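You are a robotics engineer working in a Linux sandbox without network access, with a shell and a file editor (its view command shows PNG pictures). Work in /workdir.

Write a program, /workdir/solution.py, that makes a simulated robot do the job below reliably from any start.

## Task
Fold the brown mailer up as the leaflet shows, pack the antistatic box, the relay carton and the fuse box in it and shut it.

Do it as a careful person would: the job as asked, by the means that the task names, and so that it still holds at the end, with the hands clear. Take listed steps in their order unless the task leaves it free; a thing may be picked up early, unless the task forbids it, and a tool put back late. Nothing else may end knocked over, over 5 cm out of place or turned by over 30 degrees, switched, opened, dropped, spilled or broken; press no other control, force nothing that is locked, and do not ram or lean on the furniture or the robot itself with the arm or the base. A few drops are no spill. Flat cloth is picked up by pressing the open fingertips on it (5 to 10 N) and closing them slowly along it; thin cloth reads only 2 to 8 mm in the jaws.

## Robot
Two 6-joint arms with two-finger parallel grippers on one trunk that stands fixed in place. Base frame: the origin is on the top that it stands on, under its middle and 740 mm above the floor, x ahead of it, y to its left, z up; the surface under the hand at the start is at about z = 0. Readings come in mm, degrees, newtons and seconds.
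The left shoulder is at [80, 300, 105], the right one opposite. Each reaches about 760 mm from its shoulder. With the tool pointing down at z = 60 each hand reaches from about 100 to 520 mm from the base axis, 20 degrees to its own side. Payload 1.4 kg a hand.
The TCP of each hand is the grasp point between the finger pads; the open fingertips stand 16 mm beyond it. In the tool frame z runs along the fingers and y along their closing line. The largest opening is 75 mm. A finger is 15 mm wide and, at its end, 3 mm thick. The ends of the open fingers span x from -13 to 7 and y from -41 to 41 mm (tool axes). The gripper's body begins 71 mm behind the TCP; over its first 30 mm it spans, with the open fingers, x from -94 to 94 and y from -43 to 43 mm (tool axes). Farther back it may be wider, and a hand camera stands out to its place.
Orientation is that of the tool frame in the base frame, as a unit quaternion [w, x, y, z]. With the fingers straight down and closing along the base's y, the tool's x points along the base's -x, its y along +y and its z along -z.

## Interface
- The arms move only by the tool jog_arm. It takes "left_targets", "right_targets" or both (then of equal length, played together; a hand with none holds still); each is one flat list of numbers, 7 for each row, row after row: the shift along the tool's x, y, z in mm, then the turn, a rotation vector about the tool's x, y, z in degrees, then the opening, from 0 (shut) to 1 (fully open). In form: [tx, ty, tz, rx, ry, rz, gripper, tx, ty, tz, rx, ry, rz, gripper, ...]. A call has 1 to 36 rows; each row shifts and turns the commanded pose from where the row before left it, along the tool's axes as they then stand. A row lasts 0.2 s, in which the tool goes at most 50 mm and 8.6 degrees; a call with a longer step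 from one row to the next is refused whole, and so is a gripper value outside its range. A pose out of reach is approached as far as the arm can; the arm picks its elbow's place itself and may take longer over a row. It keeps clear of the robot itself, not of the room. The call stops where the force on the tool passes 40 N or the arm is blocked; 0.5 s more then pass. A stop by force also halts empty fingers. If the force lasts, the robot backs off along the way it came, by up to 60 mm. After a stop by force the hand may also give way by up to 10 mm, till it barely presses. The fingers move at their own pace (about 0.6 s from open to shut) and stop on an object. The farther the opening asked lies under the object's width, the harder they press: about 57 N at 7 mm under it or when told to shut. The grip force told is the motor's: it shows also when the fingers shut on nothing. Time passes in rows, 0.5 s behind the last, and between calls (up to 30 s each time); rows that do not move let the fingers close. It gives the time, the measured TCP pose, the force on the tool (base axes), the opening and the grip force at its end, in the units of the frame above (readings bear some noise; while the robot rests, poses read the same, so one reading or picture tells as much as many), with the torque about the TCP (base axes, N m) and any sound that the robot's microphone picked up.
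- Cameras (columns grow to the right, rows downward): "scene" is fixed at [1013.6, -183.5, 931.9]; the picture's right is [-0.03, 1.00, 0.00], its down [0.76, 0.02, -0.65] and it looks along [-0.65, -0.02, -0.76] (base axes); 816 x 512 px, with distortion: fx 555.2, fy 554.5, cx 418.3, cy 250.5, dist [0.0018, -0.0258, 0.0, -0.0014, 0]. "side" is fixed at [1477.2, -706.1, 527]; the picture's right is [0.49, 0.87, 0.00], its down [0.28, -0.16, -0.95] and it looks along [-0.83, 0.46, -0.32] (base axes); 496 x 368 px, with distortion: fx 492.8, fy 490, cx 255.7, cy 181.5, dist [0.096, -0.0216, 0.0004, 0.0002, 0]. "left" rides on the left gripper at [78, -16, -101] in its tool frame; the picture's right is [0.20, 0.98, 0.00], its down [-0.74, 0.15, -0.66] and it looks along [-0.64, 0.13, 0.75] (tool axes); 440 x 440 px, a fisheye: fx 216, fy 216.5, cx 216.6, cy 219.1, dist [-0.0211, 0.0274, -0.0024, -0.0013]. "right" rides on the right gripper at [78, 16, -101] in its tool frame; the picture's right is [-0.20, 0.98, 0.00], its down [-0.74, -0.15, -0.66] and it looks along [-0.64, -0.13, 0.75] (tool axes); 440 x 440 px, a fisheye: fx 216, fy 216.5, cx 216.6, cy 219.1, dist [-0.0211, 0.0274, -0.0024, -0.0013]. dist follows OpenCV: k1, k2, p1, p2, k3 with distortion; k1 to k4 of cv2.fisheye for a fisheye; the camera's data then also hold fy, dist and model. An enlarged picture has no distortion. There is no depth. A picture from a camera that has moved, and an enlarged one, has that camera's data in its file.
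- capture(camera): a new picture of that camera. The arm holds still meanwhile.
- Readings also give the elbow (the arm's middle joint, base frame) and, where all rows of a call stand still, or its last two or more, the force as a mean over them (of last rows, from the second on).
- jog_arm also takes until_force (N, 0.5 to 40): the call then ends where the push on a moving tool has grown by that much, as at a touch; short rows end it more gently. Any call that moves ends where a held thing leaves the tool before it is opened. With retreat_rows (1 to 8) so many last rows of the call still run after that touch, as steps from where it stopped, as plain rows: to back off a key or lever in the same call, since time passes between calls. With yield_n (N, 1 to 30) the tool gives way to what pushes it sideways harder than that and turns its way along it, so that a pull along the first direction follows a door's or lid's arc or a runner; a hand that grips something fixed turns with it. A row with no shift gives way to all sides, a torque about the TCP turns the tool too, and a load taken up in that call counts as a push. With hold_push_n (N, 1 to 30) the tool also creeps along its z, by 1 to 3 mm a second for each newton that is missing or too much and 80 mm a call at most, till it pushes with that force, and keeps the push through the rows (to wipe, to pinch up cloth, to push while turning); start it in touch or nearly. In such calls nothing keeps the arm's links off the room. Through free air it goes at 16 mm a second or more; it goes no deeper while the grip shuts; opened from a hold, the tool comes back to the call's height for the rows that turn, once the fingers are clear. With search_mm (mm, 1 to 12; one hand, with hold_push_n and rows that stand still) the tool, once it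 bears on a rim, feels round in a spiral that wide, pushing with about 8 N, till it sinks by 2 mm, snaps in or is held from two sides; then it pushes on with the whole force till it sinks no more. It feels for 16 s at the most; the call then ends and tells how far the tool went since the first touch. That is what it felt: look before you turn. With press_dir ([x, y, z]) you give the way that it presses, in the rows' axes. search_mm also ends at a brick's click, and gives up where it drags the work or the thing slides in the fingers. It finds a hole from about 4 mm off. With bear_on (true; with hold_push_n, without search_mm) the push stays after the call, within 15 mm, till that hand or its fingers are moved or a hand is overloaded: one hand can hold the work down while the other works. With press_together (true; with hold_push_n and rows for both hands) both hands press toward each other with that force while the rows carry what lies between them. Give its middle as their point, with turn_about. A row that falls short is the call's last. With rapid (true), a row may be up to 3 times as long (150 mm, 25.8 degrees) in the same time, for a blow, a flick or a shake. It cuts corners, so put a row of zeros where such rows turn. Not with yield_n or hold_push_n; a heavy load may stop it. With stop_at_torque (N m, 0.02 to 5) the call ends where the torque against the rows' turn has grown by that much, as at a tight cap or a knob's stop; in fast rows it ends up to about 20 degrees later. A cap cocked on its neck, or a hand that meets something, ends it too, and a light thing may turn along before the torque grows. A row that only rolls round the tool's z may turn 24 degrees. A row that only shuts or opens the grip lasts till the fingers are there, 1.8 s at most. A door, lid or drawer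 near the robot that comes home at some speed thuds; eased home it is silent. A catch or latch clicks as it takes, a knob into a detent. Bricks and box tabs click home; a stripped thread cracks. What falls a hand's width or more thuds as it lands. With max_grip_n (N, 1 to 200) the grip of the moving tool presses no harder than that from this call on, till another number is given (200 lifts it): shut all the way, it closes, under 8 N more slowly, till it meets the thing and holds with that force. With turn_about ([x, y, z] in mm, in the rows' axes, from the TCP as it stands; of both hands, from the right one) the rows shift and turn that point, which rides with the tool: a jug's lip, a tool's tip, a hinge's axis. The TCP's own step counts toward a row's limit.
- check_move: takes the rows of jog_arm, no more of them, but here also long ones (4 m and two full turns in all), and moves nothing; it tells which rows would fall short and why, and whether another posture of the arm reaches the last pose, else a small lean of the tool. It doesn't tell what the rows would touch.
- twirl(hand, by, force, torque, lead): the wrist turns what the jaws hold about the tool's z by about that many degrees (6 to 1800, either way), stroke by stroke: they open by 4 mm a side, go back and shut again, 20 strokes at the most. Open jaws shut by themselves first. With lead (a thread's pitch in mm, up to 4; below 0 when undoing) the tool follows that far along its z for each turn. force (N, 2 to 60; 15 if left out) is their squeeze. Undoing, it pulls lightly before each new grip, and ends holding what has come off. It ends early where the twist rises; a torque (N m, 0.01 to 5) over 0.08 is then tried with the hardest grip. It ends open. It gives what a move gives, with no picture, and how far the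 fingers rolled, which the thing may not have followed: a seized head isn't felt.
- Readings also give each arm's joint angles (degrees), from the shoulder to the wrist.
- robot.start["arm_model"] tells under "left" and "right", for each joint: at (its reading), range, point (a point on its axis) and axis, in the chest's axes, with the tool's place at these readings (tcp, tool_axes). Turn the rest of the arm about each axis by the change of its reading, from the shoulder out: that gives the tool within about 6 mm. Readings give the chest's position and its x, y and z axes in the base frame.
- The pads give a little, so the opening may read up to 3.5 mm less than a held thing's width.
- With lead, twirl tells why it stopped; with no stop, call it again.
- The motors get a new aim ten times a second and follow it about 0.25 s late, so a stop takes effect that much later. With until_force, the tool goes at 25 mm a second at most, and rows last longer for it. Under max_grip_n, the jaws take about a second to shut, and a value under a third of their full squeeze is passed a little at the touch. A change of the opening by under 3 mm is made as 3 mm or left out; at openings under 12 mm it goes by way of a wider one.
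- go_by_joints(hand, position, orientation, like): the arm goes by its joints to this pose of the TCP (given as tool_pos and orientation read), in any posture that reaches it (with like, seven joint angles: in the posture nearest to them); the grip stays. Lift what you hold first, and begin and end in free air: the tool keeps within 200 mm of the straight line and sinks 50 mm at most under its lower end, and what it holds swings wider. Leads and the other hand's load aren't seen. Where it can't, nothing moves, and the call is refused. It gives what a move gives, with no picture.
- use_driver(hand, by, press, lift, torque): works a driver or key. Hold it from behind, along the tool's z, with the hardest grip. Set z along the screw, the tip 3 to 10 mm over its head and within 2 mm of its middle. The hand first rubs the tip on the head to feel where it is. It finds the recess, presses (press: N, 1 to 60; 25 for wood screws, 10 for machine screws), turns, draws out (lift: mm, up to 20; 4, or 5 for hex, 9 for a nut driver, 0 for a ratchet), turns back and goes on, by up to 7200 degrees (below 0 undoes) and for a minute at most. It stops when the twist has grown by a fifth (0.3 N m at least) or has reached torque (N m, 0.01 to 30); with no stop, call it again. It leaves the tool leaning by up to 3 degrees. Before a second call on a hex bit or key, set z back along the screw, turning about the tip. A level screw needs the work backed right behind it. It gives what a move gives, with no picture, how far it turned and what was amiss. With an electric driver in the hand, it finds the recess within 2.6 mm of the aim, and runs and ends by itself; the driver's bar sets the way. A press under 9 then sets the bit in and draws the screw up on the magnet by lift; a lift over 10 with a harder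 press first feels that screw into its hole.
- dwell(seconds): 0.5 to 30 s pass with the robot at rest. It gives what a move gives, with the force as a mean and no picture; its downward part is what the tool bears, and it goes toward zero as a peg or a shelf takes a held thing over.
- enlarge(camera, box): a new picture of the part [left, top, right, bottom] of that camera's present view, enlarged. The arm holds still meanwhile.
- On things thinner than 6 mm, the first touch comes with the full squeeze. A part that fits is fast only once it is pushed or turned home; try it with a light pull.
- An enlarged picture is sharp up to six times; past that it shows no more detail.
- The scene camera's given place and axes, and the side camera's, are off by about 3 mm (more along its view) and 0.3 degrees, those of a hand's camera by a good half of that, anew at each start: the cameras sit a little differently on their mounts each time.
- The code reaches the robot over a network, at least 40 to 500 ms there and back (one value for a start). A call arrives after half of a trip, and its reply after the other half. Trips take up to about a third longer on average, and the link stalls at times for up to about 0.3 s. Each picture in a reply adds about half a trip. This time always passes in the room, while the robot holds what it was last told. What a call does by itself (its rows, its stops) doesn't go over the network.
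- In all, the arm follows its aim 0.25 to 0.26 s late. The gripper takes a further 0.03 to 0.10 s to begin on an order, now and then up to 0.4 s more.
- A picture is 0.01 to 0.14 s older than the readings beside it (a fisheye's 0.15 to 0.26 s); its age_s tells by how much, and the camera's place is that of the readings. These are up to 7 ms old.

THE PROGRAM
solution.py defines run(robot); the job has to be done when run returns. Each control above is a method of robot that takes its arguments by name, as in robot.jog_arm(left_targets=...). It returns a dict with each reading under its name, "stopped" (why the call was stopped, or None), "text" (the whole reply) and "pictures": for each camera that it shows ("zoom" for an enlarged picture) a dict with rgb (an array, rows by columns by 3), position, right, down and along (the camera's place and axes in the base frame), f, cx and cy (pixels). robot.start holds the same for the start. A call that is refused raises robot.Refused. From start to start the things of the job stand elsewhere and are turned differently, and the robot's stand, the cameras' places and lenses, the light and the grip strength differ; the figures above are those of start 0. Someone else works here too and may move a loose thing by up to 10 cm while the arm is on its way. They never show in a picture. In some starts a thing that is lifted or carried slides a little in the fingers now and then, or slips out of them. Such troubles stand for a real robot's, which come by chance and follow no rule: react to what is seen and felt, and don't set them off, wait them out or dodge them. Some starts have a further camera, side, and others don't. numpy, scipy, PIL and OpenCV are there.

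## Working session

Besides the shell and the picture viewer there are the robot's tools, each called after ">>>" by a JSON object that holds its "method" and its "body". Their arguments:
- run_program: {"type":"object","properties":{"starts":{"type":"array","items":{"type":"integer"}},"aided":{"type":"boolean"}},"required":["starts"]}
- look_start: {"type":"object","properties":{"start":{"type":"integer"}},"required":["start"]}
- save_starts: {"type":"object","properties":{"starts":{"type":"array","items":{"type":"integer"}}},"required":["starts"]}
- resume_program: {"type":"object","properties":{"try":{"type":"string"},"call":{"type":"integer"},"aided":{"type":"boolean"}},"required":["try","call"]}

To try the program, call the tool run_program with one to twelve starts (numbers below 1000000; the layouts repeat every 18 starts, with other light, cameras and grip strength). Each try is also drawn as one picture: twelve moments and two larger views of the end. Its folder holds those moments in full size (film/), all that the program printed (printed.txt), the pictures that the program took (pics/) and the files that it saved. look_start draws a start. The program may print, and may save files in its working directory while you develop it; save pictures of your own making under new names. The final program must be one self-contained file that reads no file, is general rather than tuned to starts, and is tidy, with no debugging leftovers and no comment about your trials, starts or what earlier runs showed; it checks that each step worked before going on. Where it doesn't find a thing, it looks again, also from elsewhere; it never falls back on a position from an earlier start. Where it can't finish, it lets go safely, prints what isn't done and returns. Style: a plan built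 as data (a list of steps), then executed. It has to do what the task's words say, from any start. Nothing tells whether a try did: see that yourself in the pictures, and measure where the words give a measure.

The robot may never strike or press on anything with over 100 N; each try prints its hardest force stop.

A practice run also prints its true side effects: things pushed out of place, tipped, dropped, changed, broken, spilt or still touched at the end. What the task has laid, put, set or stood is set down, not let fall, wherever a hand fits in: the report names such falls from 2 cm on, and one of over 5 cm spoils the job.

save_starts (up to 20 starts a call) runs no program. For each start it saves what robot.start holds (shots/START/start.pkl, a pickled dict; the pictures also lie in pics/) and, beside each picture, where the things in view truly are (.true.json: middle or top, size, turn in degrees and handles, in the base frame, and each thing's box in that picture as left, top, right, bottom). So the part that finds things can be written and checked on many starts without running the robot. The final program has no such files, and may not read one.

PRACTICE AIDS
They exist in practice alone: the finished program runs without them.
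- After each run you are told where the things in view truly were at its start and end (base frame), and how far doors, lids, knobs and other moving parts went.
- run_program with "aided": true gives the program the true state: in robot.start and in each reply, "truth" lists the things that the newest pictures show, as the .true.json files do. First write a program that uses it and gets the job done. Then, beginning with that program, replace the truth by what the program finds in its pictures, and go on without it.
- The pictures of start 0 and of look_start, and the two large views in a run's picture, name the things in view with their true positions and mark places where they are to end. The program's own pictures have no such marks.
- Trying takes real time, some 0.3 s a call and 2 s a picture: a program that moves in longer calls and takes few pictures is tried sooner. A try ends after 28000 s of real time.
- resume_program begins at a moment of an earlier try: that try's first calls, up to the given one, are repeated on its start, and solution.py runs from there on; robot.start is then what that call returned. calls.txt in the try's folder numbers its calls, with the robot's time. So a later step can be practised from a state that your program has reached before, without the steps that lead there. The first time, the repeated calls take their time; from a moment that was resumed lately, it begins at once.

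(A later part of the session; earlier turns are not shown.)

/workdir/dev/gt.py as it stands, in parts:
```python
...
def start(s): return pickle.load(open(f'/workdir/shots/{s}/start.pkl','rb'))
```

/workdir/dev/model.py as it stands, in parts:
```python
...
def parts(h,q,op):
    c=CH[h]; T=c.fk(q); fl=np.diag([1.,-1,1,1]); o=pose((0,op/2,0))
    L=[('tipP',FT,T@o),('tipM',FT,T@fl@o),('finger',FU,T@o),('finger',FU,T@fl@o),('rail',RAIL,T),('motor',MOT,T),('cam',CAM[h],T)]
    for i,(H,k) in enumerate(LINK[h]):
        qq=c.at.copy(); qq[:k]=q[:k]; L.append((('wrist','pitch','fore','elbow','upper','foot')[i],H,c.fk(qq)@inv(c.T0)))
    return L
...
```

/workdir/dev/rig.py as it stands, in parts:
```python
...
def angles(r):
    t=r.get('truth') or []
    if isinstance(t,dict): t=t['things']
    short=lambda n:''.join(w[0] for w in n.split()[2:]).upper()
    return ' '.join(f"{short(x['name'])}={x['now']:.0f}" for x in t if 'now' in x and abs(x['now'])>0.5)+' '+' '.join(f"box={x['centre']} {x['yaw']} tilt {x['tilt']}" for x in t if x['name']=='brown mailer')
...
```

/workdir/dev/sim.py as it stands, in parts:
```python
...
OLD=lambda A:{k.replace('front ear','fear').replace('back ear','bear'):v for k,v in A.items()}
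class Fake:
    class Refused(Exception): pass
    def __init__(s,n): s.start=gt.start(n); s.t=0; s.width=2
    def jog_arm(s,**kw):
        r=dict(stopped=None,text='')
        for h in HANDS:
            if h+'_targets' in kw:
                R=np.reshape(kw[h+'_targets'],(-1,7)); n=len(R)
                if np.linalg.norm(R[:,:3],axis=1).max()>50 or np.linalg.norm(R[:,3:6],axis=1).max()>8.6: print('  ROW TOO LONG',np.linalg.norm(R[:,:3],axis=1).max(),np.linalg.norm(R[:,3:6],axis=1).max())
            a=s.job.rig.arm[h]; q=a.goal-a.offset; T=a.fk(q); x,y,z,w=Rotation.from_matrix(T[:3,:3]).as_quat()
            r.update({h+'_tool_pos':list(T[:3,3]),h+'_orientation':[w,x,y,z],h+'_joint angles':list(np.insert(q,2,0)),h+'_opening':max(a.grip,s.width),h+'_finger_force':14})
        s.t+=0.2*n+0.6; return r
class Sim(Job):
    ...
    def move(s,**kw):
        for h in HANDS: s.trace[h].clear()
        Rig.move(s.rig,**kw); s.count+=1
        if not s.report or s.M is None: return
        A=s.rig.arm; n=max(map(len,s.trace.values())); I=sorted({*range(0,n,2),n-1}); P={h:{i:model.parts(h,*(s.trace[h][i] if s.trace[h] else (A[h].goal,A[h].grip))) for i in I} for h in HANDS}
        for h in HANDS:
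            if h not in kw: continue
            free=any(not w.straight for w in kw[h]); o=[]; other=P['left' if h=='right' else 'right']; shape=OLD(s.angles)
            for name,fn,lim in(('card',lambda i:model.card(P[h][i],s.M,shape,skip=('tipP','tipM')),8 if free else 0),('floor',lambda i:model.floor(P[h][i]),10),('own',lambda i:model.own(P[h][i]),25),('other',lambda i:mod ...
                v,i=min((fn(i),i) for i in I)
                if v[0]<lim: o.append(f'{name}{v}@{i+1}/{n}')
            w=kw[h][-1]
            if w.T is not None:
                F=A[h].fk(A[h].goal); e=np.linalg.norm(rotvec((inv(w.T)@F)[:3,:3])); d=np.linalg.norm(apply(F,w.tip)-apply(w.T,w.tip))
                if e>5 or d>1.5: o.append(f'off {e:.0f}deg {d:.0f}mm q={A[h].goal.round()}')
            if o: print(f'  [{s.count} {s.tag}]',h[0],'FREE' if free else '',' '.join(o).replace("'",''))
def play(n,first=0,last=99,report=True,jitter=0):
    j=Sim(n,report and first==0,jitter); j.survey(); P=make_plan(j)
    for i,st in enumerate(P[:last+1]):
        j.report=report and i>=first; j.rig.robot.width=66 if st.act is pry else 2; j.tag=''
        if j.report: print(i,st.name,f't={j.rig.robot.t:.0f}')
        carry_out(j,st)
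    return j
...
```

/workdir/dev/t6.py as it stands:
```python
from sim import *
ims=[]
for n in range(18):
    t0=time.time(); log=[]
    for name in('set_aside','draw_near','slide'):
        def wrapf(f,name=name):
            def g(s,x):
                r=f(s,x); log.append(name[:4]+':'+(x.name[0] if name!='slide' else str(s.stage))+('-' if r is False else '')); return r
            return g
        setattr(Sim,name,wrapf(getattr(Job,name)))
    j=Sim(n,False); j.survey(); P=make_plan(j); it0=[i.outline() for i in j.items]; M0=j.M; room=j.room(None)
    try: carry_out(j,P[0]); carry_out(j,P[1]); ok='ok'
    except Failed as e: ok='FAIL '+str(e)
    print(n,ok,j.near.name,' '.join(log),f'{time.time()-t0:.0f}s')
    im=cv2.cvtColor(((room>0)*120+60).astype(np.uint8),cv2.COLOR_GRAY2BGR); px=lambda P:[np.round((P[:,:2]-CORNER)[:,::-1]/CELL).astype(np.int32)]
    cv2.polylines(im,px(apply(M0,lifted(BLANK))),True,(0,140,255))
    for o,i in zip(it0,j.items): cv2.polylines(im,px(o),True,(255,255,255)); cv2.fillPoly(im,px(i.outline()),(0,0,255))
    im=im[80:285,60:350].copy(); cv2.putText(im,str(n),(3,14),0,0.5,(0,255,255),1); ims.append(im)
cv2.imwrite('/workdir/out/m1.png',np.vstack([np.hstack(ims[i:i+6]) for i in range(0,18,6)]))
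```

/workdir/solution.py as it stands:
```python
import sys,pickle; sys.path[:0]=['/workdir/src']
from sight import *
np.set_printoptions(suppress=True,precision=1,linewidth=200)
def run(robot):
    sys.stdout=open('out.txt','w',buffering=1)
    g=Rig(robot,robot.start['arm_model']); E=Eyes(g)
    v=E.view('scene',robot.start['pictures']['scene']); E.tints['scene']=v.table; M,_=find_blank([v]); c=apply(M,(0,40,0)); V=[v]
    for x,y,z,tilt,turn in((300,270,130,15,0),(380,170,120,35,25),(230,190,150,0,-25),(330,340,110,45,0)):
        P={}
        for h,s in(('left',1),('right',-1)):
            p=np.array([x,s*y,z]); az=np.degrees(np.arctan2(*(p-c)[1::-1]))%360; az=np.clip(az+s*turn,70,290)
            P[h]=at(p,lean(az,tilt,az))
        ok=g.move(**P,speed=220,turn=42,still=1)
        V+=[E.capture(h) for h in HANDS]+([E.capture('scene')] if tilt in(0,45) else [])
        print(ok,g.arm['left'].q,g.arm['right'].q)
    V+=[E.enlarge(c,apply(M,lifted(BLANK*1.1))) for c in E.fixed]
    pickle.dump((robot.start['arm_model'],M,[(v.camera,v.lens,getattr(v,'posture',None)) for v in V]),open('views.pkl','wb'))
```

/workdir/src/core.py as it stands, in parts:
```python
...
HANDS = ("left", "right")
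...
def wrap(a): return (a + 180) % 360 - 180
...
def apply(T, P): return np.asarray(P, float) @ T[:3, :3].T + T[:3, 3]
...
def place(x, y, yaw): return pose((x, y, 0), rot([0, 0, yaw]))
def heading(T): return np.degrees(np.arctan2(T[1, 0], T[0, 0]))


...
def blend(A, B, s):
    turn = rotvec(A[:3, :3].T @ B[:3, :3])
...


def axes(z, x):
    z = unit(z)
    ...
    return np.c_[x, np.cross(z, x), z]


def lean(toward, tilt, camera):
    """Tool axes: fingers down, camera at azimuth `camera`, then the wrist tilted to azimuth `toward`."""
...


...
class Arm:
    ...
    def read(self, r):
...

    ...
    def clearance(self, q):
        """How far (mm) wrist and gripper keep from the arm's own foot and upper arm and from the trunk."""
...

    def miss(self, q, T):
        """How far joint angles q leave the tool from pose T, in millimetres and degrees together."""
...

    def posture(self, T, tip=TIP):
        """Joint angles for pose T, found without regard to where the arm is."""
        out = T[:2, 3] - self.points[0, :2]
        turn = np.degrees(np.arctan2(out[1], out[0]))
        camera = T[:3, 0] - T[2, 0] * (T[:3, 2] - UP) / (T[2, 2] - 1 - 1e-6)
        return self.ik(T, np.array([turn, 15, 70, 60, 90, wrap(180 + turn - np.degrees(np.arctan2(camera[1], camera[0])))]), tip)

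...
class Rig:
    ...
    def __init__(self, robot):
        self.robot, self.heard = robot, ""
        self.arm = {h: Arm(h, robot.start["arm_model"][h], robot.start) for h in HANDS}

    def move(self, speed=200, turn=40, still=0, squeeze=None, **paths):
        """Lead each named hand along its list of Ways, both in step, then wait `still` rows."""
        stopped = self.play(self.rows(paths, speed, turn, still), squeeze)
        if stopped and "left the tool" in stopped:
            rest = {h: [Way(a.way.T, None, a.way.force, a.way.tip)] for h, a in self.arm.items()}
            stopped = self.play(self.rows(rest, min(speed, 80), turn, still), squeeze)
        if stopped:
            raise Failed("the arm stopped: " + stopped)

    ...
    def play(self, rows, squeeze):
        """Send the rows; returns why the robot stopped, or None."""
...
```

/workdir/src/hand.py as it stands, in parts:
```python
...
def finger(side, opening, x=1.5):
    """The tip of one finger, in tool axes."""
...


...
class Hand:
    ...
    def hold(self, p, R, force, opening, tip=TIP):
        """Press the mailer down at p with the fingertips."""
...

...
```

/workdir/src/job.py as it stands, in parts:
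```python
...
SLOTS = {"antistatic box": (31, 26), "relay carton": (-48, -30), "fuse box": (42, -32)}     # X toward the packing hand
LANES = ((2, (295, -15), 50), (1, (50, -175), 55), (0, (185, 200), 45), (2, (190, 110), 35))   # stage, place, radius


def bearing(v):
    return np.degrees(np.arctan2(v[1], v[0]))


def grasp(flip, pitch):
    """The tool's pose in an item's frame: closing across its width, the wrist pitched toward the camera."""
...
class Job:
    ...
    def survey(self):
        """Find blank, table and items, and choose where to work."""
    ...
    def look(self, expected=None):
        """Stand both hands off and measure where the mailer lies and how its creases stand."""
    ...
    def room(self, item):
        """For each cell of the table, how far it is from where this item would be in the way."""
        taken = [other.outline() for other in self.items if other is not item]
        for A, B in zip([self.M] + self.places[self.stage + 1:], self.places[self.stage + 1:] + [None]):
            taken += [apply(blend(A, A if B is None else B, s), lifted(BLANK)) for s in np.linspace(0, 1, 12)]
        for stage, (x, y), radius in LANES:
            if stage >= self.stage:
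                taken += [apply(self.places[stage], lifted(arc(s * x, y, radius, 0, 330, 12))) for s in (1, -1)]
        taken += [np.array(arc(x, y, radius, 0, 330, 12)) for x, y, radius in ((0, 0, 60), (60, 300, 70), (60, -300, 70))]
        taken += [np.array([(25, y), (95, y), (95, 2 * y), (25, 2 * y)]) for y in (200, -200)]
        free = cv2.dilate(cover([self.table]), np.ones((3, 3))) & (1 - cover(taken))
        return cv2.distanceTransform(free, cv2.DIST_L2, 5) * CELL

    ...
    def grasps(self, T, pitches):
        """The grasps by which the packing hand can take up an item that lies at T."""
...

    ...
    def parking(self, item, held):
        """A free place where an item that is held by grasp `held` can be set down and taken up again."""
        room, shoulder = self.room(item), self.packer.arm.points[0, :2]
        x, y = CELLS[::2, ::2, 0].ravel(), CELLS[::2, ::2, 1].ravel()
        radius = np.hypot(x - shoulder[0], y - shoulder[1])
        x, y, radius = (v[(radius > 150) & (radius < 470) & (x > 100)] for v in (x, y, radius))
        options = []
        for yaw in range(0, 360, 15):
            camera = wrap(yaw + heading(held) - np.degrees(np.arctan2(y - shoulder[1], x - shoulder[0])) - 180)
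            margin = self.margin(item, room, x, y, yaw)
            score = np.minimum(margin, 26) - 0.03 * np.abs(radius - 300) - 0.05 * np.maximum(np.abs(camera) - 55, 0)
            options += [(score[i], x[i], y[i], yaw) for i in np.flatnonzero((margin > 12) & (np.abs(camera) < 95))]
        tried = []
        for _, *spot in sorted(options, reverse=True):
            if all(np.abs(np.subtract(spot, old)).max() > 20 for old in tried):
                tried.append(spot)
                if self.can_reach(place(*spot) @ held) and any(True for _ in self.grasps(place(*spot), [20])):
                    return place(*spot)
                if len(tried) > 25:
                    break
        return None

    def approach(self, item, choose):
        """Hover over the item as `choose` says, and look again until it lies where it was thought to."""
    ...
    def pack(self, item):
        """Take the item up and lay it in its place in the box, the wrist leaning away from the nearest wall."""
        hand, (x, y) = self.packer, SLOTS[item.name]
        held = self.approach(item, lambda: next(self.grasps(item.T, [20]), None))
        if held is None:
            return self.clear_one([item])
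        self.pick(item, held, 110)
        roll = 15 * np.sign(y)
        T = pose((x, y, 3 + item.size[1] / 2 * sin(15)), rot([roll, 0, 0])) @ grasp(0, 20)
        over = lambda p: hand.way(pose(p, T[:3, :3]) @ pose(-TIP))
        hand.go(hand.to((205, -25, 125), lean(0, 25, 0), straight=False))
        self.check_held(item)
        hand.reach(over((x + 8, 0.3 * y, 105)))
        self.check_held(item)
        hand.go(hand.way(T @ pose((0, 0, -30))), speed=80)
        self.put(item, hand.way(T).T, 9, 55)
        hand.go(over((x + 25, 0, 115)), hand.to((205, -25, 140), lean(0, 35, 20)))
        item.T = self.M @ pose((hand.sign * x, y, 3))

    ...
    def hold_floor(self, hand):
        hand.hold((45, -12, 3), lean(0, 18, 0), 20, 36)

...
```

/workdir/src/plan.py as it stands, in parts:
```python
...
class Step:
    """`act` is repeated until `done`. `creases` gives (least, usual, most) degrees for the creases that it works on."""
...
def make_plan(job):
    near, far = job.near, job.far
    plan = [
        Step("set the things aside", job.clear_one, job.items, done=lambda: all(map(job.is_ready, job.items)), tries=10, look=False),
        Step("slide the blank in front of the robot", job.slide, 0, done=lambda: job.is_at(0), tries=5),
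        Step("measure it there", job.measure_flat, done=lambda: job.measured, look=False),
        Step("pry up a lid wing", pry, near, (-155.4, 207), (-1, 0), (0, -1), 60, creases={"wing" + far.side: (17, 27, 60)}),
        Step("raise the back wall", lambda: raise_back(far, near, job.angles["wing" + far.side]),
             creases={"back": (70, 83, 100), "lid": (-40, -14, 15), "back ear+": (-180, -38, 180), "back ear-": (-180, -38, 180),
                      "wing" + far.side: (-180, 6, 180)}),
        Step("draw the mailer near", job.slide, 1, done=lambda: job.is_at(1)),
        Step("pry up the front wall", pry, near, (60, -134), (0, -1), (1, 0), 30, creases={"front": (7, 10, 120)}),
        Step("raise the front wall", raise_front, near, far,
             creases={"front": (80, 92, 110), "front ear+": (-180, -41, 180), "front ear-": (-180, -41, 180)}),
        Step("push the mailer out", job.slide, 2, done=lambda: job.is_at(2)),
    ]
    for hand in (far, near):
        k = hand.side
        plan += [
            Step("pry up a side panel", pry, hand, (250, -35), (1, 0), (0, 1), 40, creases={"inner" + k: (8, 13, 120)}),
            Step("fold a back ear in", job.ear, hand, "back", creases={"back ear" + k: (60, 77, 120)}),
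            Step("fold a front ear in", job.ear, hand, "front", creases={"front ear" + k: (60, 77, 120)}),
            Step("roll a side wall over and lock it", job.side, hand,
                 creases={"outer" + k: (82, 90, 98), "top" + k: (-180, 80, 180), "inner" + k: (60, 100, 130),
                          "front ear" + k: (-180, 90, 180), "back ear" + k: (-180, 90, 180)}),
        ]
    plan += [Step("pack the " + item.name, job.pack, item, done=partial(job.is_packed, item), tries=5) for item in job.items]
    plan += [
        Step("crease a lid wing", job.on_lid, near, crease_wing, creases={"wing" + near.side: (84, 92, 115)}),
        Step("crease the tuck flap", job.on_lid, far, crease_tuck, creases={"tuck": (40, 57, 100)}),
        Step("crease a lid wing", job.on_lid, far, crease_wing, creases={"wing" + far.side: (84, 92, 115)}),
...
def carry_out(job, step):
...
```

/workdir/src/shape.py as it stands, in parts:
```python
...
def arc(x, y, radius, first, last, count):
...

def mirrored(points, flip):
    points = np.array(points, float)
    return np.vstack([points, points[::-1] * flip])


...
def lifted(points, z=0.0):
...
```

```bash
cd /workdir; python3 - <<'E'
import re
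def sub(f,a,b,n=1):
    s=open(f).read(); assert a in s,(f,a); open(f,'w').write(s.replace(a,b) if n==0 else s.replace(a,b,n))
sub('src/core.py','speed=200, turn=40','speed=200, turn=36')
sub('src/job.py','''        for A, B in zip([self.M] + self.places[self.stage + 1:], self.places[self.stage + 1:] + [None]):
            taken += [apply(blend(A, A if B is None else B, s), lifted(BLANK)) for s in np.linspace(0, 1, 12)]
''','''        stops = [self.M] + self.places[self.stage + 1:]
        for i, (A, B) in enumerate(zip(stops, stops[1:] + stops[-1:])):
            outline = BLANK if self.stage + i < 0 else np.minimum(BLANK, (250, 90))
            taken += [apply(blend(A, B, s), lifted(outline)) for s in np.linspace(0, 1, 12)]
''')
sub('src/job.py','hand.hold((45, -12, 3), lean(0, 18, 0), 20, 36)','hand.hold((45, -12, 3), lean(0, 27, 0), 20, 36)')
sub('src/plan.py','''            Step("pry up a side panel", pry, hand, (250, -35), (1, 0), (0, 1), 40, creases={"inner" + k: (8, 13, 120)}),
''','')
sub('src/plan.py','''            Step("roll a side wall''','''            Step("pry up a side panel", pry, hand, (250, -35), (1, 0), (0, 1), 40, creases={"inner" + k: (8, 13, 120)}),
            Step("roll a side wall''')
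sub('dev/sim.py',"def play(n,first=0,last=99,report=True,jitter=0):\n    j=Sim(n,report and first==0,jitter); j.survey(); P=make_plan(j)",
 "import job as JOB\nFB=JOB.find_blank\ndef play(n,first=0,last=99,report=True,jitter=0):\n    JOB.find_blank=FB; j=Sim(n,report and first==0,jitter); j.survey(); P=make_plan(j); JOB.find_blank=lambda v:(None,0)")
sub('dev/sim.py',"            free=any(","            LOW.extend((s.stage,*p) for i in I for nm,H,T in P[h][i] if nm not in('foot','upper') for p in model.tf(T,H.P) if p[2]<27 and s.stage>=0 and not s.packing)\n            free=any(")
sub('dev/sim.py',"class Fake:","LOW=[]\nclass Fake:")
sub('dev/sim.py',"j.tag=''\n        if j.report","j.tag=''; j.packing=st.name.startswith('pack')\n        if j.report")
sub('dev/sim.py',"s.n=n;","s.n=n; s.packing=False;")
E
cat > dev/t7.py <<'E'
from sim import *
import sim
n=int(sys.argv[1]); j=play(n,1,30); L=np.array(sim.LOW); j.stage=-1; j.M=j.places[0]; j.items=[]; room=j.room(None)
im=cv2.cvtColor(((room>0)*120+60).astype(np.uint8),cv2.COLOR_GRAY2BGR); c=np.round((L[:,1:3]-CORNER)/CELL).astype(int)
for st,col in((0,(0,0,255)),(1,(0,255,0)),(2,(255,128,0))): m=L[:,0]==st; im[c[m,0],c[m,1]]=col
for v in range(-400,600,100):
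    k=int((v-CORNER[1])/CELL); im[::3,k]=255; k=int((v-CORNER[0])/CELL); im[k,::3]=255
cv2.imwrite(f'/workdir/out/m{1+(n==0)}.png',cv2.resize(im[75:250,110:340],None,fx=4,fy=4,interpolation=cv2.INTER_NEAREST))
E
cd dev; python3 t7.py 2 > /tmp/s2.txt 2>&1 & python3 t7.py 0 > /tmp/s0.txt 2>&1; wait; grep -v -E "^  \[[0-9]+ [a-z0-9 -]*\] [lr] (FREE)? card\([-0-9]+, (finger|rail)/[a-z+-]+\)@[0-9/]+$" /tmp/s2.txt | cut -c1-200
```

```text
1 slide the blank in front of the robot t=59
  [38 ] l FREE off 16deg 1mm q=[-13.  31.  62.  86.  46. -14.]
2 measure it there t=76
  [40 ] l FREE off 7deg 1mm q=[-14.  34.  80.  86.  50.  37.]
  [43 ] l FREE off 18deg 2mm q=[-26.  35.  76.  86.  45. -15.]
3 pry up a lid wing t=91
  [44 ] l FREE card(-31, wrist/base)@29/30 floor(-70, wrist)@30/30 off 94deg 16mm q=[ 39.  53. 105.  86.  19. 116.]
  [45 ] l  card(-30, wrist/back)@1/6 floor(-80, wrist)@1/6 off 95deg 15mm q=[ 39.  55. 105.  86.  18. 116.]
  [46 ] l  card(-29, wrist/back)@1/1 floor(-79, wrist)@1/1 off 94deg 13mm q=[ 39.  55. 107.  86.  18. 116.]
  [47 ] l  card(-29, wrist/back)@1/1 floor(-79, wrist)@1/1
  [48 ] l  card(-31, wrist/back)@6/6 floor(-72, wrist)@1/6 off 81deg 6mm q=[ 33.  43. 122.  86.  12. 116.]
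  [49 ] l  card(-29, wrist/back)@1/1 floor(-42, wrist)@1/1 off 72deg 3mm q=[ 33.  43. 123.  86.  11. 116.]
  [50 ] l  card(-29, wrist/back)@1/1 floor(-41, wrist)@1/1 off 64deg 3mm q=[ 33.  42. 124.  86.  11. 116.]
  [51 ] l  card(-29, wrist/back)@1/1 floor(-41, wrist)@1/1 off 56deg 3mm q=[ 33.  41. 125.  84.  11. 116.]
  [52 ] l  card(-29, wrist/back)@1/1 floor(-41, wrist)@1/1 off 49deg 4mm q=[ 32.  41. 125.  82.  11. 116.]
  [53 ] l  card(-28, wrist/back)@1/1 floor(-41, wrist)@1/1 off 42deg 4mm q=[ 32.  40. 126.  81.  11. 116.]
  [54 ] l  card(-28, wrist/back)@1/1 floor(-41, wrist)@1/1
  [55 ] l  card(-31, wrist/back)@1/10 floor(-40, wrist)@1/10 off 95deg 48mm q=[ 39.  34.  96.  86.  33. 116.]
  [56 ] l FREE off 16deg 1mm q=[-13.  31.  62.  86.  46. -14.]
4 raise the back wall t=118
  [88 back 85 -30] l FREE off 16deg 1mm q=[-13.  31.  62.  86.  46. -14.]
5 draw the mailer near t=177
  [91 ] l  card(-25, motor/lid)@15/15
  [92 ] l  card(-26, motor/wing+)@5/10
6 pry up the front wall t=193
7 raise the front wall t=214
  [112 front 57] l  other(17, rail/wrist)@3/3
  [113 front 75] l  other(14, rail/wrist)@3/4
  [114 front 94] l  other(12, finger/rail)@3/3
  [115 front 116] l  other(8, finger/rail)@3/3
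  [116 front 139] l  other(4, finger/finger)@11/11
  [117 press] l  other(5, finger/finger)@1/18
8 push the mailer out t=252
9 fold a back ear in t=266
10 fold a front ear in t=295
11 pry up a side panel t=321
12 roll a side wall over and lock it t=340
13 fold a back ear in t=388
14 fold a front ear in t=417
15 pry up a side panel t=444
16 roll a side wall over and lock it t=463
  [246 over 32] l  card(-6, finger/fear+)@3/3 other(16, wrist/wrist)@3/3
  [247 in] l  card(-9, finger/inner+)@1/1 other(16, wrist/wrist)@1/1
17 pack the antistatic box t=510
18 pack the relay carton t=536
19 pack the fuse box t=563
20 crease a lid wing t=593
  [309 pinch] l  card(-6, finger/wing+)@1/10 off 11deg 1mm q=[ -19.  -25.  138.   72.   24. -116.]
21 crease the tuck flap t=623
  [315 ] r FREE off 6deg 1mm q=[ 26. -32. 157. -45.  22. -11.]
  [323 tuck 115] r  off 7deg 1mm q=[  4. -28. 144. -10.  11.  22.]
22 crease a lid wing t=656
  [329 ] r FREE card(3, finger/wing-)@19/19 off 8deg 1mm q=[ 10. -32. 149.  37.  20. -82.]
23 shut the lid t=687
```

View /workdir/out/m1.png

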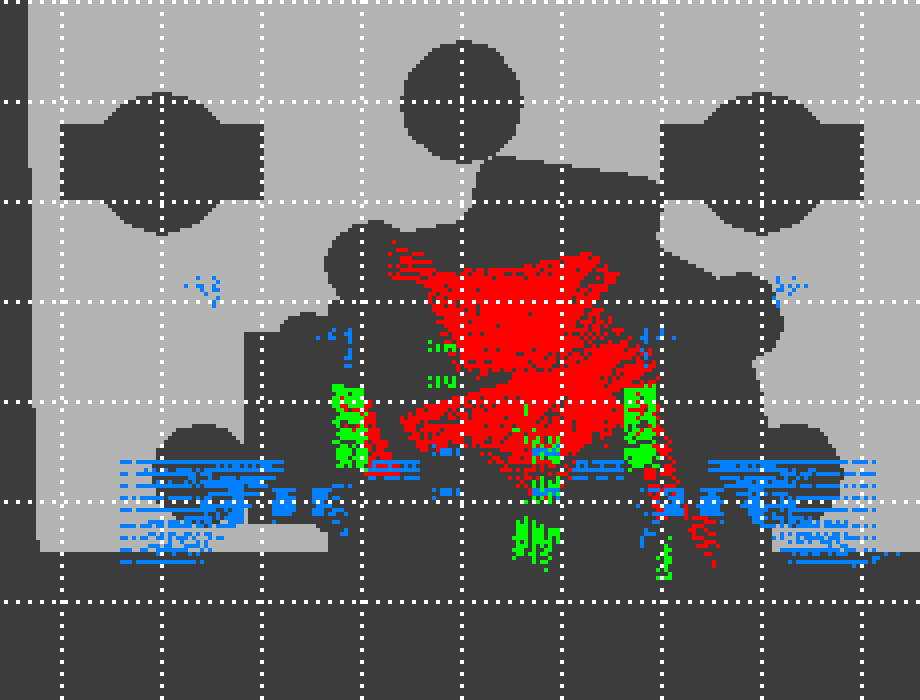

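```bash
cd /workdir; grep -n "pry" dev/*.py | grep -v "^dev/sim\|^dev/model" | cut -c1-220 | head -20; ls runs/015_start0 runs/017_start0; grep -n "pry" runs/01[5-8]_start0/solution.py 2>/dev/null | cut -c1-220 | head
```

```text
dev/ops.py:21:def pry(g,h,e,n,xdir,side=0,G=8,N=14,top=40,B=-68):
runs/015_start0:
calls.txt
film
film.png
log.pkl
out.txt
pics
printed.txt
solution.py

runs/017_start0:
calls.txt
film
film.png
log.pkl
out.txt
pics
printed.txt
solution.py
state.pkl
runs/015_start0/solution.py:9:    pry(g,'right',(155.4,207),(1,0),(0,-1),top=60)
```

```bash
cd /workdir; sed -n 21,36p dev/ops.py | cut -c1-240; cut -c1-240 runs/015_start0/solution.py; grep -n "pry" runs/019_start0/solution.py | cut -c1-240
```

```text
def pry(g,h,e,n,xdir,side=0,G=8,N=14,top=40,B=-68):
    e=np.array([*e,0.]); n=np.array([*n,0.]); t=np.cross(Z,n); t*=np.sign(t@np.array([*xdir,0]))
    R=axes(-Z*cos(side)-t*sin(side),t); sg=np.sign(R[:,1]@n); ax=np.cross(n,Z); x=7 if side>10 else 1.5
    def P(th,dB,zB,op): tb=np.array([x,-sg*(op/2+1.5),16]); return g.at(e+n*dB+Z*zB,rot(ax*th)@R,tb),tb
    def tell(tag):
        T=inv(g.M)@g.true(h); op=g.r[h+'_opening']; a=tf(T,[x,sg*op/2,16])-e; b=tf(T,[x,-sg*(op/2+1.5),16])-e; F=g.M[:3,:3].T@g.force(h)
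        print(f"  {tag}: A d={a@n:.1f} z={a[2]:.1f} B d={b@n:.1f} z={b[2]:.1f} op={op} grip={g.r[h+'_finger_force']} Fn={F@n:.1f} Fz={F[2]:.1f} {angles(g.r)}")
    g.sync(h); g.tfree(**{h:[(P(-2,B,70,75)[0],1),P(-2,B,12,75)[0]]})
    T,tb=P(-3,B,3,75); g.tgo(**{h:[T,g.push(h,T,-N*Z,np.array([x,0,16]))]},v=40,still=2); tell('down')
    T,tb=P(-3,B,3,66); g.tgo(**{h:[(g.push(h,T,-N*Z,np.array([x,0,16])),0)]},v=40,still=8,max_grip_n=G); tell('shut')
    for th in range(10,top+1,10):
        T,tb=P(th,B,3,66); g.tgo(**{h:g.push(h,T,-N*Z,tb)},v=60,w=30); tell(f'tilt {th}')
    g.go(**{h:(None,1)},still=3); tell('open'); g.tgo(**{h:[P(top,B,10,66)[0],P(top,B-7,50,66)[0],P(0,B-7,90,66)[0]]}); tell('off'); g.fromtruth(g.r)
def hold(g,h,p,R,N=20):
    g.sync(h); g.tfree(**{h:[(g.at([*p,70],R),0),g.at([*p,13],R)]}); T=g.at([*p,3],R); g.tgo(**{h:[T,g.push(h,T,-N*Z)]},v=40,still=1); g.tell('hold',h)
def letgo(g,h,up=70):
import sys; sys.path.insert(0,'/workdir/dev')
from ops import *
def run(robot):
    out=open('out.txt','w'); sys.stdout=out
    g=True_(robot,OFF0); g.M=pose([293.7,-70.2,0],rot([0,0,99.9]))
    g.go(left=tool([250,430,150],35),right=tool([250,-430,150],-35)); g.zoom('scene',[250,-70,0],330)
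    slide(g,place(385,-65,101),{'left':(145,0),'right':(-145,0)})
    g.go(left=tool([300,330,150],10))
    pry(g,'right',(155.4,207),(1,0),(0,-1),top=60)
    hold(g,'right',(-170,-10),lean(180,35,90))
    def G(w,d,gap=0,th=0,lid=0): return g.M@frame('wing+',{'back':th,'wing+':w,'lid':lid})@pose((d,200,1.5+gap),axes((-1,0,0),(0,-1,0)))
    # scoop
    E=g.M@frame('wing+',{'wing+':27})@[155.4,200,1.5,1]; R=G(52,0)[:3,:3]; n=R[:,1]*np.sign(R[2,1])
    S=lambda d:pose(E[:3]+R[:,2]*(d-16)+n*10,R)
    g.sync('left'); g.tfree(left=[(pose(Z*60)@S(-20),0.5),S(-12)]); g.tfree(left=S(17),v=50); g.tell('in','left'); g.zoom('scene',E[:3],120)
    g.tgo(left=[G(40,154,10),G(55,154,15),G(55,140,8)],v=40); g.tell('lift','left')
    g.tgo(left=(G(55,140),0),still=5,max_grip_n=200); g.tell('pinch','left'); g.zoom('scene',E[:3],150)
    for th,w in((15,55),(30,45),(45,35),(60,25),(75,15),(90,5),(105,0),(120,-5),(135,-10),(150,-15),(160,-20),(170,-25)):
        g.tgo(left=G(w,140,0,th),v=80,w=30); g.tell(f'roll {th} {w}','left','right')
        if th in(45,90,135,170): g.zoom('scene',g.M[:3,3]+[-30,0,60],250)
    g.save(); out.close()
8:    pry(g,'left',(250,-35),(1,0),(0,1),top=40); home(g)
9:    pry(g,'right',(-250,-35),(-1,0),(0,1),top=40); home(g); allang(g)
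10:    pry(g,'right',(-60,-134),(0,-1),(-1,0),top=40); home(g); allang(g)
```

```bash
cd /workdir/dev; cat > /tmp/a.py <<'E'
import sys; sys.path.insert(0,'/workdir/dev')
from sim import *
j=play(2,99,2,False); h=j.near; a=h.arm; print(a.limits.T, j.M[:3,3], heading(j.M))
for cam in((0,-1,0),(0,1,0)):
  R=axes(-UP,cam); out=np.array([-1,0,0.]); side=-np.sign(R[:,1]@out)
  for turn,z in((-2,100),(-2,12),(30,3),(60,3),(60,50),(0,110)):
    T=h.way(at(np.array([-155.4,207,z])-68*out,rot(np.cross(out,UP)*turn)@R,finger(side,75))).T
    q=a.posture(T); L=model.parts(h.name,q,75); print(cam,turn,z,T[:3,3],q,round(a.miss(q,T),1),round(a.clearance(q)),model.gap(L,model.MAST))
E
python3 /tmp/a.py
```

```text
[[-148.  -88.    2.  -88.    2. -118.]
 [ 173.  118.  175.   88.  178.  118.]] [388.  65.   0.] 82.0
(0, -1, 0) -2 100 [163.9 -31.7 114.6] [ 58.8 -32.  142.6  31.   83.5 116. ] 165.7 51 (46, 'cam/pole')
(0, -1, 0) -2 12 [163.9 -31.7  26.6] [ 39.4  53.4 105.   86.   19.  116. ] 110.2 136 (121, 'tipM/mast')
(0, -1, 0) 30 3 [165.8 -18.1  36.4] [ 38.3  49.  114.5  86.   11.  116. ] 73.4 124 (115, 'tipP/mast')
(0, -1, 0) 60 3 [168.6   1.9  44.8] [ 29.4  10.3 173.  -40.   28.4 116. ] 165.2 57 (49, 'tipP/mast')
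(0, -1, 0) 60 50 [168.6   1.9  91.8] [ 35.6  33.7 121.   86.   11.  116. ] 54.4 111 (113, 'tipP/mast')
(0, -1, 0) 0 110 [163.9 -31.2 126. ] [ 56.8 -32.  140.4  33.9  80.2 116. ] 165.8 58 (51, 'cam/pole')
(0, 1, 0) -2 100 [166.8 -32.1 114.6] [66.5 23.5 78.6 79.7 91.  58.5] 0.0 42 (51, 'cam/pole')
(0, 1, 0) -2 12 [166.8 -32.1  26.6] [66.5 26.2 94.9 60.6 91.  58.5] 0.0 29 (51, 'cam/pole')
(0, 1, 0) 30 3 [168.7 -18.5  36.4] [ 55.9   4.7 127.5  24.7  70.4  52. ] 0.0 36 (51, 'cam/pole')
(0, 1, 0) 60 3 [171.6   1.5  44.8] [ 42.7  -0.2 152.3 -16.7  44.6  54.2] 0.0 63 (60, 'cam/mast')
(0, 1, 0) 60 50 [171.6   1.5  91.8] [ 42.7  -9.7 146.6  -1.5  44.6  54.2] 0.0 84 (59, 'cam/mast')
(0, 1, 0) 0 110 [166.9 -31.6 126. ] [66.  21.8 78.3 79.9 90.  58. ] 0.0 41 (51, 'cam/pole')
```

```bash
cd /workdir; python3 - <<'E'
import sys; sys.path[:0]=['src']; sys.path.append('dev')
from core import *; import gt
np.set_printoptions(suppress=True,precision=2,linewidth=200)
S=gt.start(2)
for h in HANDS:
    a=Arm(h,S['arm_model'][h],S); print(h,a.zero,a.axes.tolist()[0],a.axes[5],a.limits.T[:,0])
def sub(f,a,b,n=1):
    s=open(f).read(); assert a in s,(f,a); open(f,'w').write(s.replace(a,b,n))
sub('src/core.py','''        out = T[:2, 3] - self.points[0, :2]
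        turn = np.degrees(np.arctan2(out[1], out[0]))
''','''        turn = bearing(T[:3, 3] - self.points[0])
''')
sub('src/core.py','np.array([turn, 15, 70, 60, 90, wrap(180 + turn - np.degrees(np.arctan2(camera[1], camera[0])))])','np.array([-turn, 15, 70, 60, 90, wrap(bearing(camera) - turn - 180)])')
sub('src/core.py','def heading(T): return np.degrees(np.arctan2(T[1, 0], T[0, 0]))','def bearing(v): return np.degrees(np.arctan2(v[1], v[0]))\ndef heading(T): return bearing(T[:3, 0])')
sub('src/job.py','''def bearing(v):
    return np.degrees(np.arctan2(v[1], v[0]))


''','')
sub('src/plan.py','(-155.4, 207), (-1, 0), (0, -1), 60','(-155.4, 207), (-1, 0), (0, 1), 60')
E
python3 /tmp/a.py | head -8 | tail -6
```

```text
left [ 0.4  25.9  72.45 82.82 89.56  0.28] [0.0, 0.0, -1.0] [0.02 0.01 1.  ] [-148.  173.]
right [ 0.36 25.69 74.3  80.74 89.58  0.48] [0.0, 0.0, 1.0] [-0.01  0.01 -1.  ] [-148.  173.]
(0, -1, 0) -2 100 [163.9 -31.7 114.6] [  79.8   14.7   90.4   76.9   90.6 -108.2] 0.0 44 (50, 'pitch/pole')
(0, -1, 0) -2 12 [163.9 -31.7  26.6] [  79.8   18.3  106.1   57.5   90.6 -108.2] 0.0 21 (27, 'rail/mast')
(0, -1, 0) 30 3 [165.8 -18.1  36.4] [  72.2   -7.5  139.9   20.2   77.4 -112.7] 0.0 30 (34, 'rail/mast')
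(0, -1, 0) 60 3 [168.6   1.9  44.8] [  60.3  -17.4  168.5  -25.    58.1 -111.1] 0.0 50 (45, 'rail/mast')
(0, -1, 0) 60 50 [168.6   1.9  91.8] [  60.3  -30.1  161.    -4.8   58.1 -111.1] 0.0 67 (53, 'rail/pole')
(0, -1, 0) 0 110 [163.9 -31.2 126. ] [  79.5   12.8   90.1   77.1   90.  -108.5] 0.0 44 (52, 'pitch/pole')
```

```bash
cd /workdir; python3 - <<'E'
def sub(f,a,b,n=1):
    s=open(f).read(); assert a in s,(f,a); open(f,'w').write(s.replace(a,b,n))
sub('src/core.py','''        turn = bearing(T[:3, 3] - self.points[0])
''','''        turn, sense = bearing(T[:3, 3] - self.points[0]), self.axes[0, 2]
''')
sub('src/core.py','np.array([-turn, 15, 70, 60, 90, wrap(bearing(camera) - turn - 180)])','np.array([sense * turn, 15, 70, 60, 90, sense * wrap(180 + turn - bearing(camera))])')
sub('dev/sim.py',"LOW.extend((s.stage,*p)","LOW.extend((s.stage,*p,s.count)")
E
echo "
m=(L[:,2]<-200)&(L[:,1]<260); print(np.unique(L[m,4]),L[m,3].min())" >> dev/t7.py
cd dev; python3 t7.py 2 > /tmp/s2.txt 2>&1 & python3 t7.py 0 > /tmp/s0.txt 2>&1; wait; grep -v -E "^  \[[0-9]+ [a-z0-9 -]*\] [lr] (FREE)? card\([-0-9]+, (finger|rail)/[a-z+-]+\)@[0-9/]+$" /tmp/s2.txt | cut -c1-200 | grep -v -E "^[0-9]+ (fold|pack)|front [0-9]"; echo; head -12 /tmp/s0.txt; tail -12 /tmp/s2.txt | head -1; grep -A3 "^2[012] " /tmp/s2.txt | cut -c1-100
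```

```text
1 slide the blank in front of the robot t=59
  [38 ] l FREE off 16deg 1mm q=[-13.  31.  62.  86.  46. -14.]
2 measure it there t=76
  [40 ] l FREE off 7deg 1mm q=[-14.  34.  80.  86.  50.  37.]
  [43 ] l FREE off 18deg 2mm q=[-26.  35.  76.  86.  45. -15.]
3 pry up a lid wing t=91
  [56 ] l FREE off 16deg 1mm q=[-13.  31.  62.  86.  46. -14.]
4 raise the back wall t=115
  [88 back 85 -30] l FREE off 16deg 1mm q=[-13.  31.  62.  86.  46. -14.]
5 draw the mailer near t=174
  [91 ] l  card(-25, motor/lid)@15/15
  [92 ] l  card(-26, motor/wing+)@5/10
6 pry up the front wall t=190
7 raise the front wall t=210
  [117 press] l  other(5, finger/finger)@1/18
8 push the mailer out t=248
11 pry up a side panel t=318
12 roll a side wall over and lock it t=337
15 pry up a side panel t=441
16 roll a side wall over and lock it t=459
  [246 over 32] l  card(-6, finger/fear+)@3/3 other(16, wrist/wrist)@3/3
  [247 in] l  card(-9, finger/inner+)@1/1 other(16, wrist/wrist)@1/1
20 crease a lid wing t=589
  [300 ] l FREE card(-1, finger/wing+)@17/17 own(21, finger/foot)@15/17
  [309 pinch] l  card(-6, finger/wing+)@1/10 off 11deg 1mm q=[ -19.  -25.  138.   72.   24. -116.]
21 crease the tuck flap t=620
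  [315 ] r FREE off 6deg 1mm q=[ 26. -32. 157. -45.  22. -11.]
  [323 tuck 115] r  off 7deg 1mm q=[  4. -28. 144. -10.  11.  22.]
22 crease a lid wing t=653
  [329 ] r FREE card(3, finger/wing-)@19/19 off 8deg 1mm q=[ 10. -32. 149.  37.  20. -82.]
23 shut the lid t=683
[128. 129.] 19.275942982227456

1 slide the blank in front of the robot t=44
  [28 ] r FREE off 16deg 1mm q=[-13.  31.  62.  86.  46. -14.]
2 measure it there t=58
  [30 ] r FREE off 7deg 1mm q=[-14.  34.  80.  86.  50.  37.]
  [33 ] r FREE off 18deg 2mm q=[-26.  35.  76.  86.  45. -15.]
3 pry up a lid wing t=73
  [46 ] r FREE off 16deg 1mm q=[-13.  31.  62.  86.  46. -14.]
4 raise the back wall t=97
  [72 back 90 -40] l  card(-8, finger/wing+)@5/5
  [78 back 85 -30] r FREE off 16deg 1mm q=[-13.  31.  62.  86.  46. -14.]
5 draw the mailer near t=156
  [81 ] l  card(-13, rail/wing+)@13/15
  [359 lid 52] r  card(-13, rail/tuck)@2/2
20 crease a lid wing t=589
  [300 ] l FREE card(-1, finger/wing+)@17/17 own(21, finger/foot)@15/17
  [301 ] l  card(-2, finger/wing+)@1/3
  [305 wing 105] l  card(-8, finger/wing+)@4/4
--
21 crease the tuck flap t=620
  [315 ] r FREE off 6deg 1mm q=[ 26. -32. 157. -45.  22. -11.]
  [323 tuck 115] r  off 7deg 1mm q=[  4. -28. 144. -10.  11.  22.]
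22 crease a lid wing t=653
  [329 ] r FREE card(3, finger/wing-)@19/19 off 8deg 1mm q=[ 10. -32. 149.  37.  20. -82.]
  [334 wing 105] r  card(-7, finger/wing-)@4/4
  [335 wing 135] r  card(-7, finger/wing-)@1/1
```

```bash
cd /workdir; python3 - <<'E'
def sub(f,a,b,n=1):
    s=open(f).read(); assert a in s,(f,a); open(f,'w').write(s.replace(a,b,n))
sub('src/job.py','''LANES = ((2, (295, -15), 50), (1, (50, -175), 55), (0, (185, 200), 45), (2, (190, 110), 35))   # stage, place, radius''',
'''LANES = ((0, disc(185, 200, 45)), (1, disc(50, -175, 55)), (2, disc(160, 115, 72)), (2, disc(295, 168, 22)),
         (2, np.array([(240, 0), (240, -105), (378, -105), (378, 0)])))          # stage, and where the hands come low in it''')
sub('src/job.py','''        for stage, (x, y), radius in LANES:
            if stage >= self.stage:
                taken += [apply(self.places[stage], lifted(arc(s * x, y, radius, 0, 330, 12))) for s in (1, -1)]
        taken += [np.array(arc(x, y, radius, 0, 330, 12)) for x, y, radius in ((0, 0, 60), (60, 300, 70), (60, -300, 70))]
''','''        taken += [apply(self.places[stage], lifted(lane * (s, 1))) for stage, lane in LANES if stage >= self.stage for s in (1, -1)]
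        taken += [disc(0, 0, 60), disc(60, 300, 70), disc(60, -300, 70)]
''')
sub('src/shape.py','''def mirrored(points''','''def disc(x, y, radius):
    return np.array(arc(x, y, radius, 0, 330, 12))


def mirrored(points''')
sub('src/job.py','(x > 100)]','(x > 40)]')
sub('src/job.py','''        held = self.approach(item, lambda: next(self.grasps(item.T, [20]), None))
''','''        beside = hand.to((275, 30, 130), lean(0, 20, 10), straight=False)
        hand.go(beside)
        held = self.approach(item, lambda: next(self.grasps(item.T, [20]), None))
''')
sub('src/job.py','''        hand.go(hand.to((205, -25, 125), lean(0, 25, 0), straight=False))
''','''        hand.go(beside, hand.to((205, -25, 125), lean(0, 25, 0), straight=False))
''')
sub('dev/t6.py',"j=Sim(n,False); j.survey();","JOB.find_blank=FB; j=Sim(n,False); j.survey(); JOB.find_blank=lambda v:(None,0);")
sub('dev/t6.py',"except Failed as e: ok='FAIL '+str(e)","""except Failed as e: ok='FAIL '+str(e)
    if ok=='ok':
        fin=[i.T for i in j.items]; j.M=j.places[2]; j.stage=2; j.packing=True
        for st in P[2:]:
            if st.name.startswith('pack'): j.report=True; carry_out(j,st)
            elif j.report: break
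            else: j.angles.update({c:u for c,(_,u,_) in st.creases.items()}); j.look()
        for i,T in zip(j.items,fin): i.T=T""")
sub('dev/t6.py',"for n in range(18):","K=int(sys.argv[1])\nfor n in range(K*9,K*9+9):")
sub('dev/t6.py',"cv2.imwrite('/workdir/out/m1.png',np.vstack([np.hstack(ims[i:i+6]) for i in range(0,18,6)]))","cv2.imwrite(f'/workdir/out/p{K}.png',np.vstack([np.hstack(ims[i:i+3]) for i in range(0,9,3)]))")
E
cd dev; python3 t6.py 0 > /tmp/a0 2>&1 & python3 t6.py 1 > /tmp/a1 2>&1; wait; cat /tmp/a0 /tmp/a1 | cut -c1-150; python3 -c "
import cv2,numpy as np; cv2.imwrite('/workdir/out/m1.png',np.hstack([cv2.imread(f'/workdir/out/p{k}.png') for k in (0,1)]))"
```

```text
  [49 ] r  off 4deg 5mm q=[-16.  54.  26.  78.  99.  27.]
0 ok right set_:r set_:f slid:0 12s
  [55 ] r FREE card(-12, finger/wing-)@7/15
  [60 ] r FREE card(7, rail/tuck)@9/18
1 ok left set_:a set_:r set_:f slid:0 11s
  [70 ] r FREE own(21, cam/foot)@17/21
  [85 ] r FREE card(-9, finger/wing-)@5/9
2 ok left set_:a set_:r set_:f slid:0 12s
  [70 ] r FREE card(-4, finger/wing-)@5/13
  [75 ] r FREE card(5, rail/tuck)@7/16
  [85 ] r FREE card(3, finger/wing-)@5/8
3 ok left set_:a set_:r set_:f slid:0 11s
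4 ok right set_:a- set_:r set_:a- set_:f set_:a- draw:a set_:a slid:0 12s
5 ok right set_:a set_:r- set_:f set_:r- draw:r set_:r slid:-1 slid:0 12s
  [55 ] r FREE card(-12, finger/wing-)@7/15
  [60 ] r FREE card(7, rail/tuck)@9/18
6 ok left set_:a set_:r set_:f slid:0 10s
  [55 ] r FREE card(-12, finger/wing-)@7/15
  [60 ] r FREE card(7, rail/tuck)@9/18
  [70 ] r FREE own(24, cam/foot)@13/17
7 ok left set_:a set_:r set_:f slid:0 11s
8 ok right set_:a- set_:r set_:a- set_:f set_:a- draw:a set_:a slid:0 12s
9 ok right set_:a set_:r- set_:f set_:r- draw:r set_:r slid:0 12s
  [70 ] r FREE card(-4, finger/wing-)@5/13
  [75 ] r FREE card(5, rail/tuck)@7/16
10 ok left set_:a set_:r set_:f slid:0 11s
11 ok right set_:a set_:r set_:f slid:0 11s
  [70 ] r FREE card(-4, finger/wing-)@5/13
  [75 ] r FREE card(5, rail/tuck)@7/16
  [85 ] r FREE card(3, finger/wing-)@5/8
12 ok left set_:a set_:r set_:f slid:0 12s
13 ok right set_:a set_:r set_:f slid:0 11s
  [70 ] r FREE card(-12, finger/wing-)@7/15
  [75 ] r FREE card(7, rail/tuck)@9/18
  [85 ] r FREE card(-7, finger/wing-)@13/20
14 ok left set_:a set_:r set_:f slid:0 11s
  [70 ] r FREE card(-4, finger/wing-)@5/13
  [75 ] r FREE card(5, rail/tuck)@7/16
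  [85 ] r FREE card(3, finger/wing-)@5/8
15 ok left set_:a set_:r set_:f slid:0 10s
  [70 ] r FREE card(-4, finger/wing-)@5/13
  [75 ] r FREE card(5, rail/tuck)@7/16
  [85 ] r FREE card(3, finger/wing-)@5/8
16 ok left set_:a set_:r set_:f slid:0 10s
  [70 ] r FREE card(-4, finger/wing-)@5/13
  [75 ] r FREE card(4, rail/tuck)@7/16
  [85 ] r FREE card(3, finger/wing-)@5/8
17 ok left set_:a set_:r set_:f slid:0 10s
```

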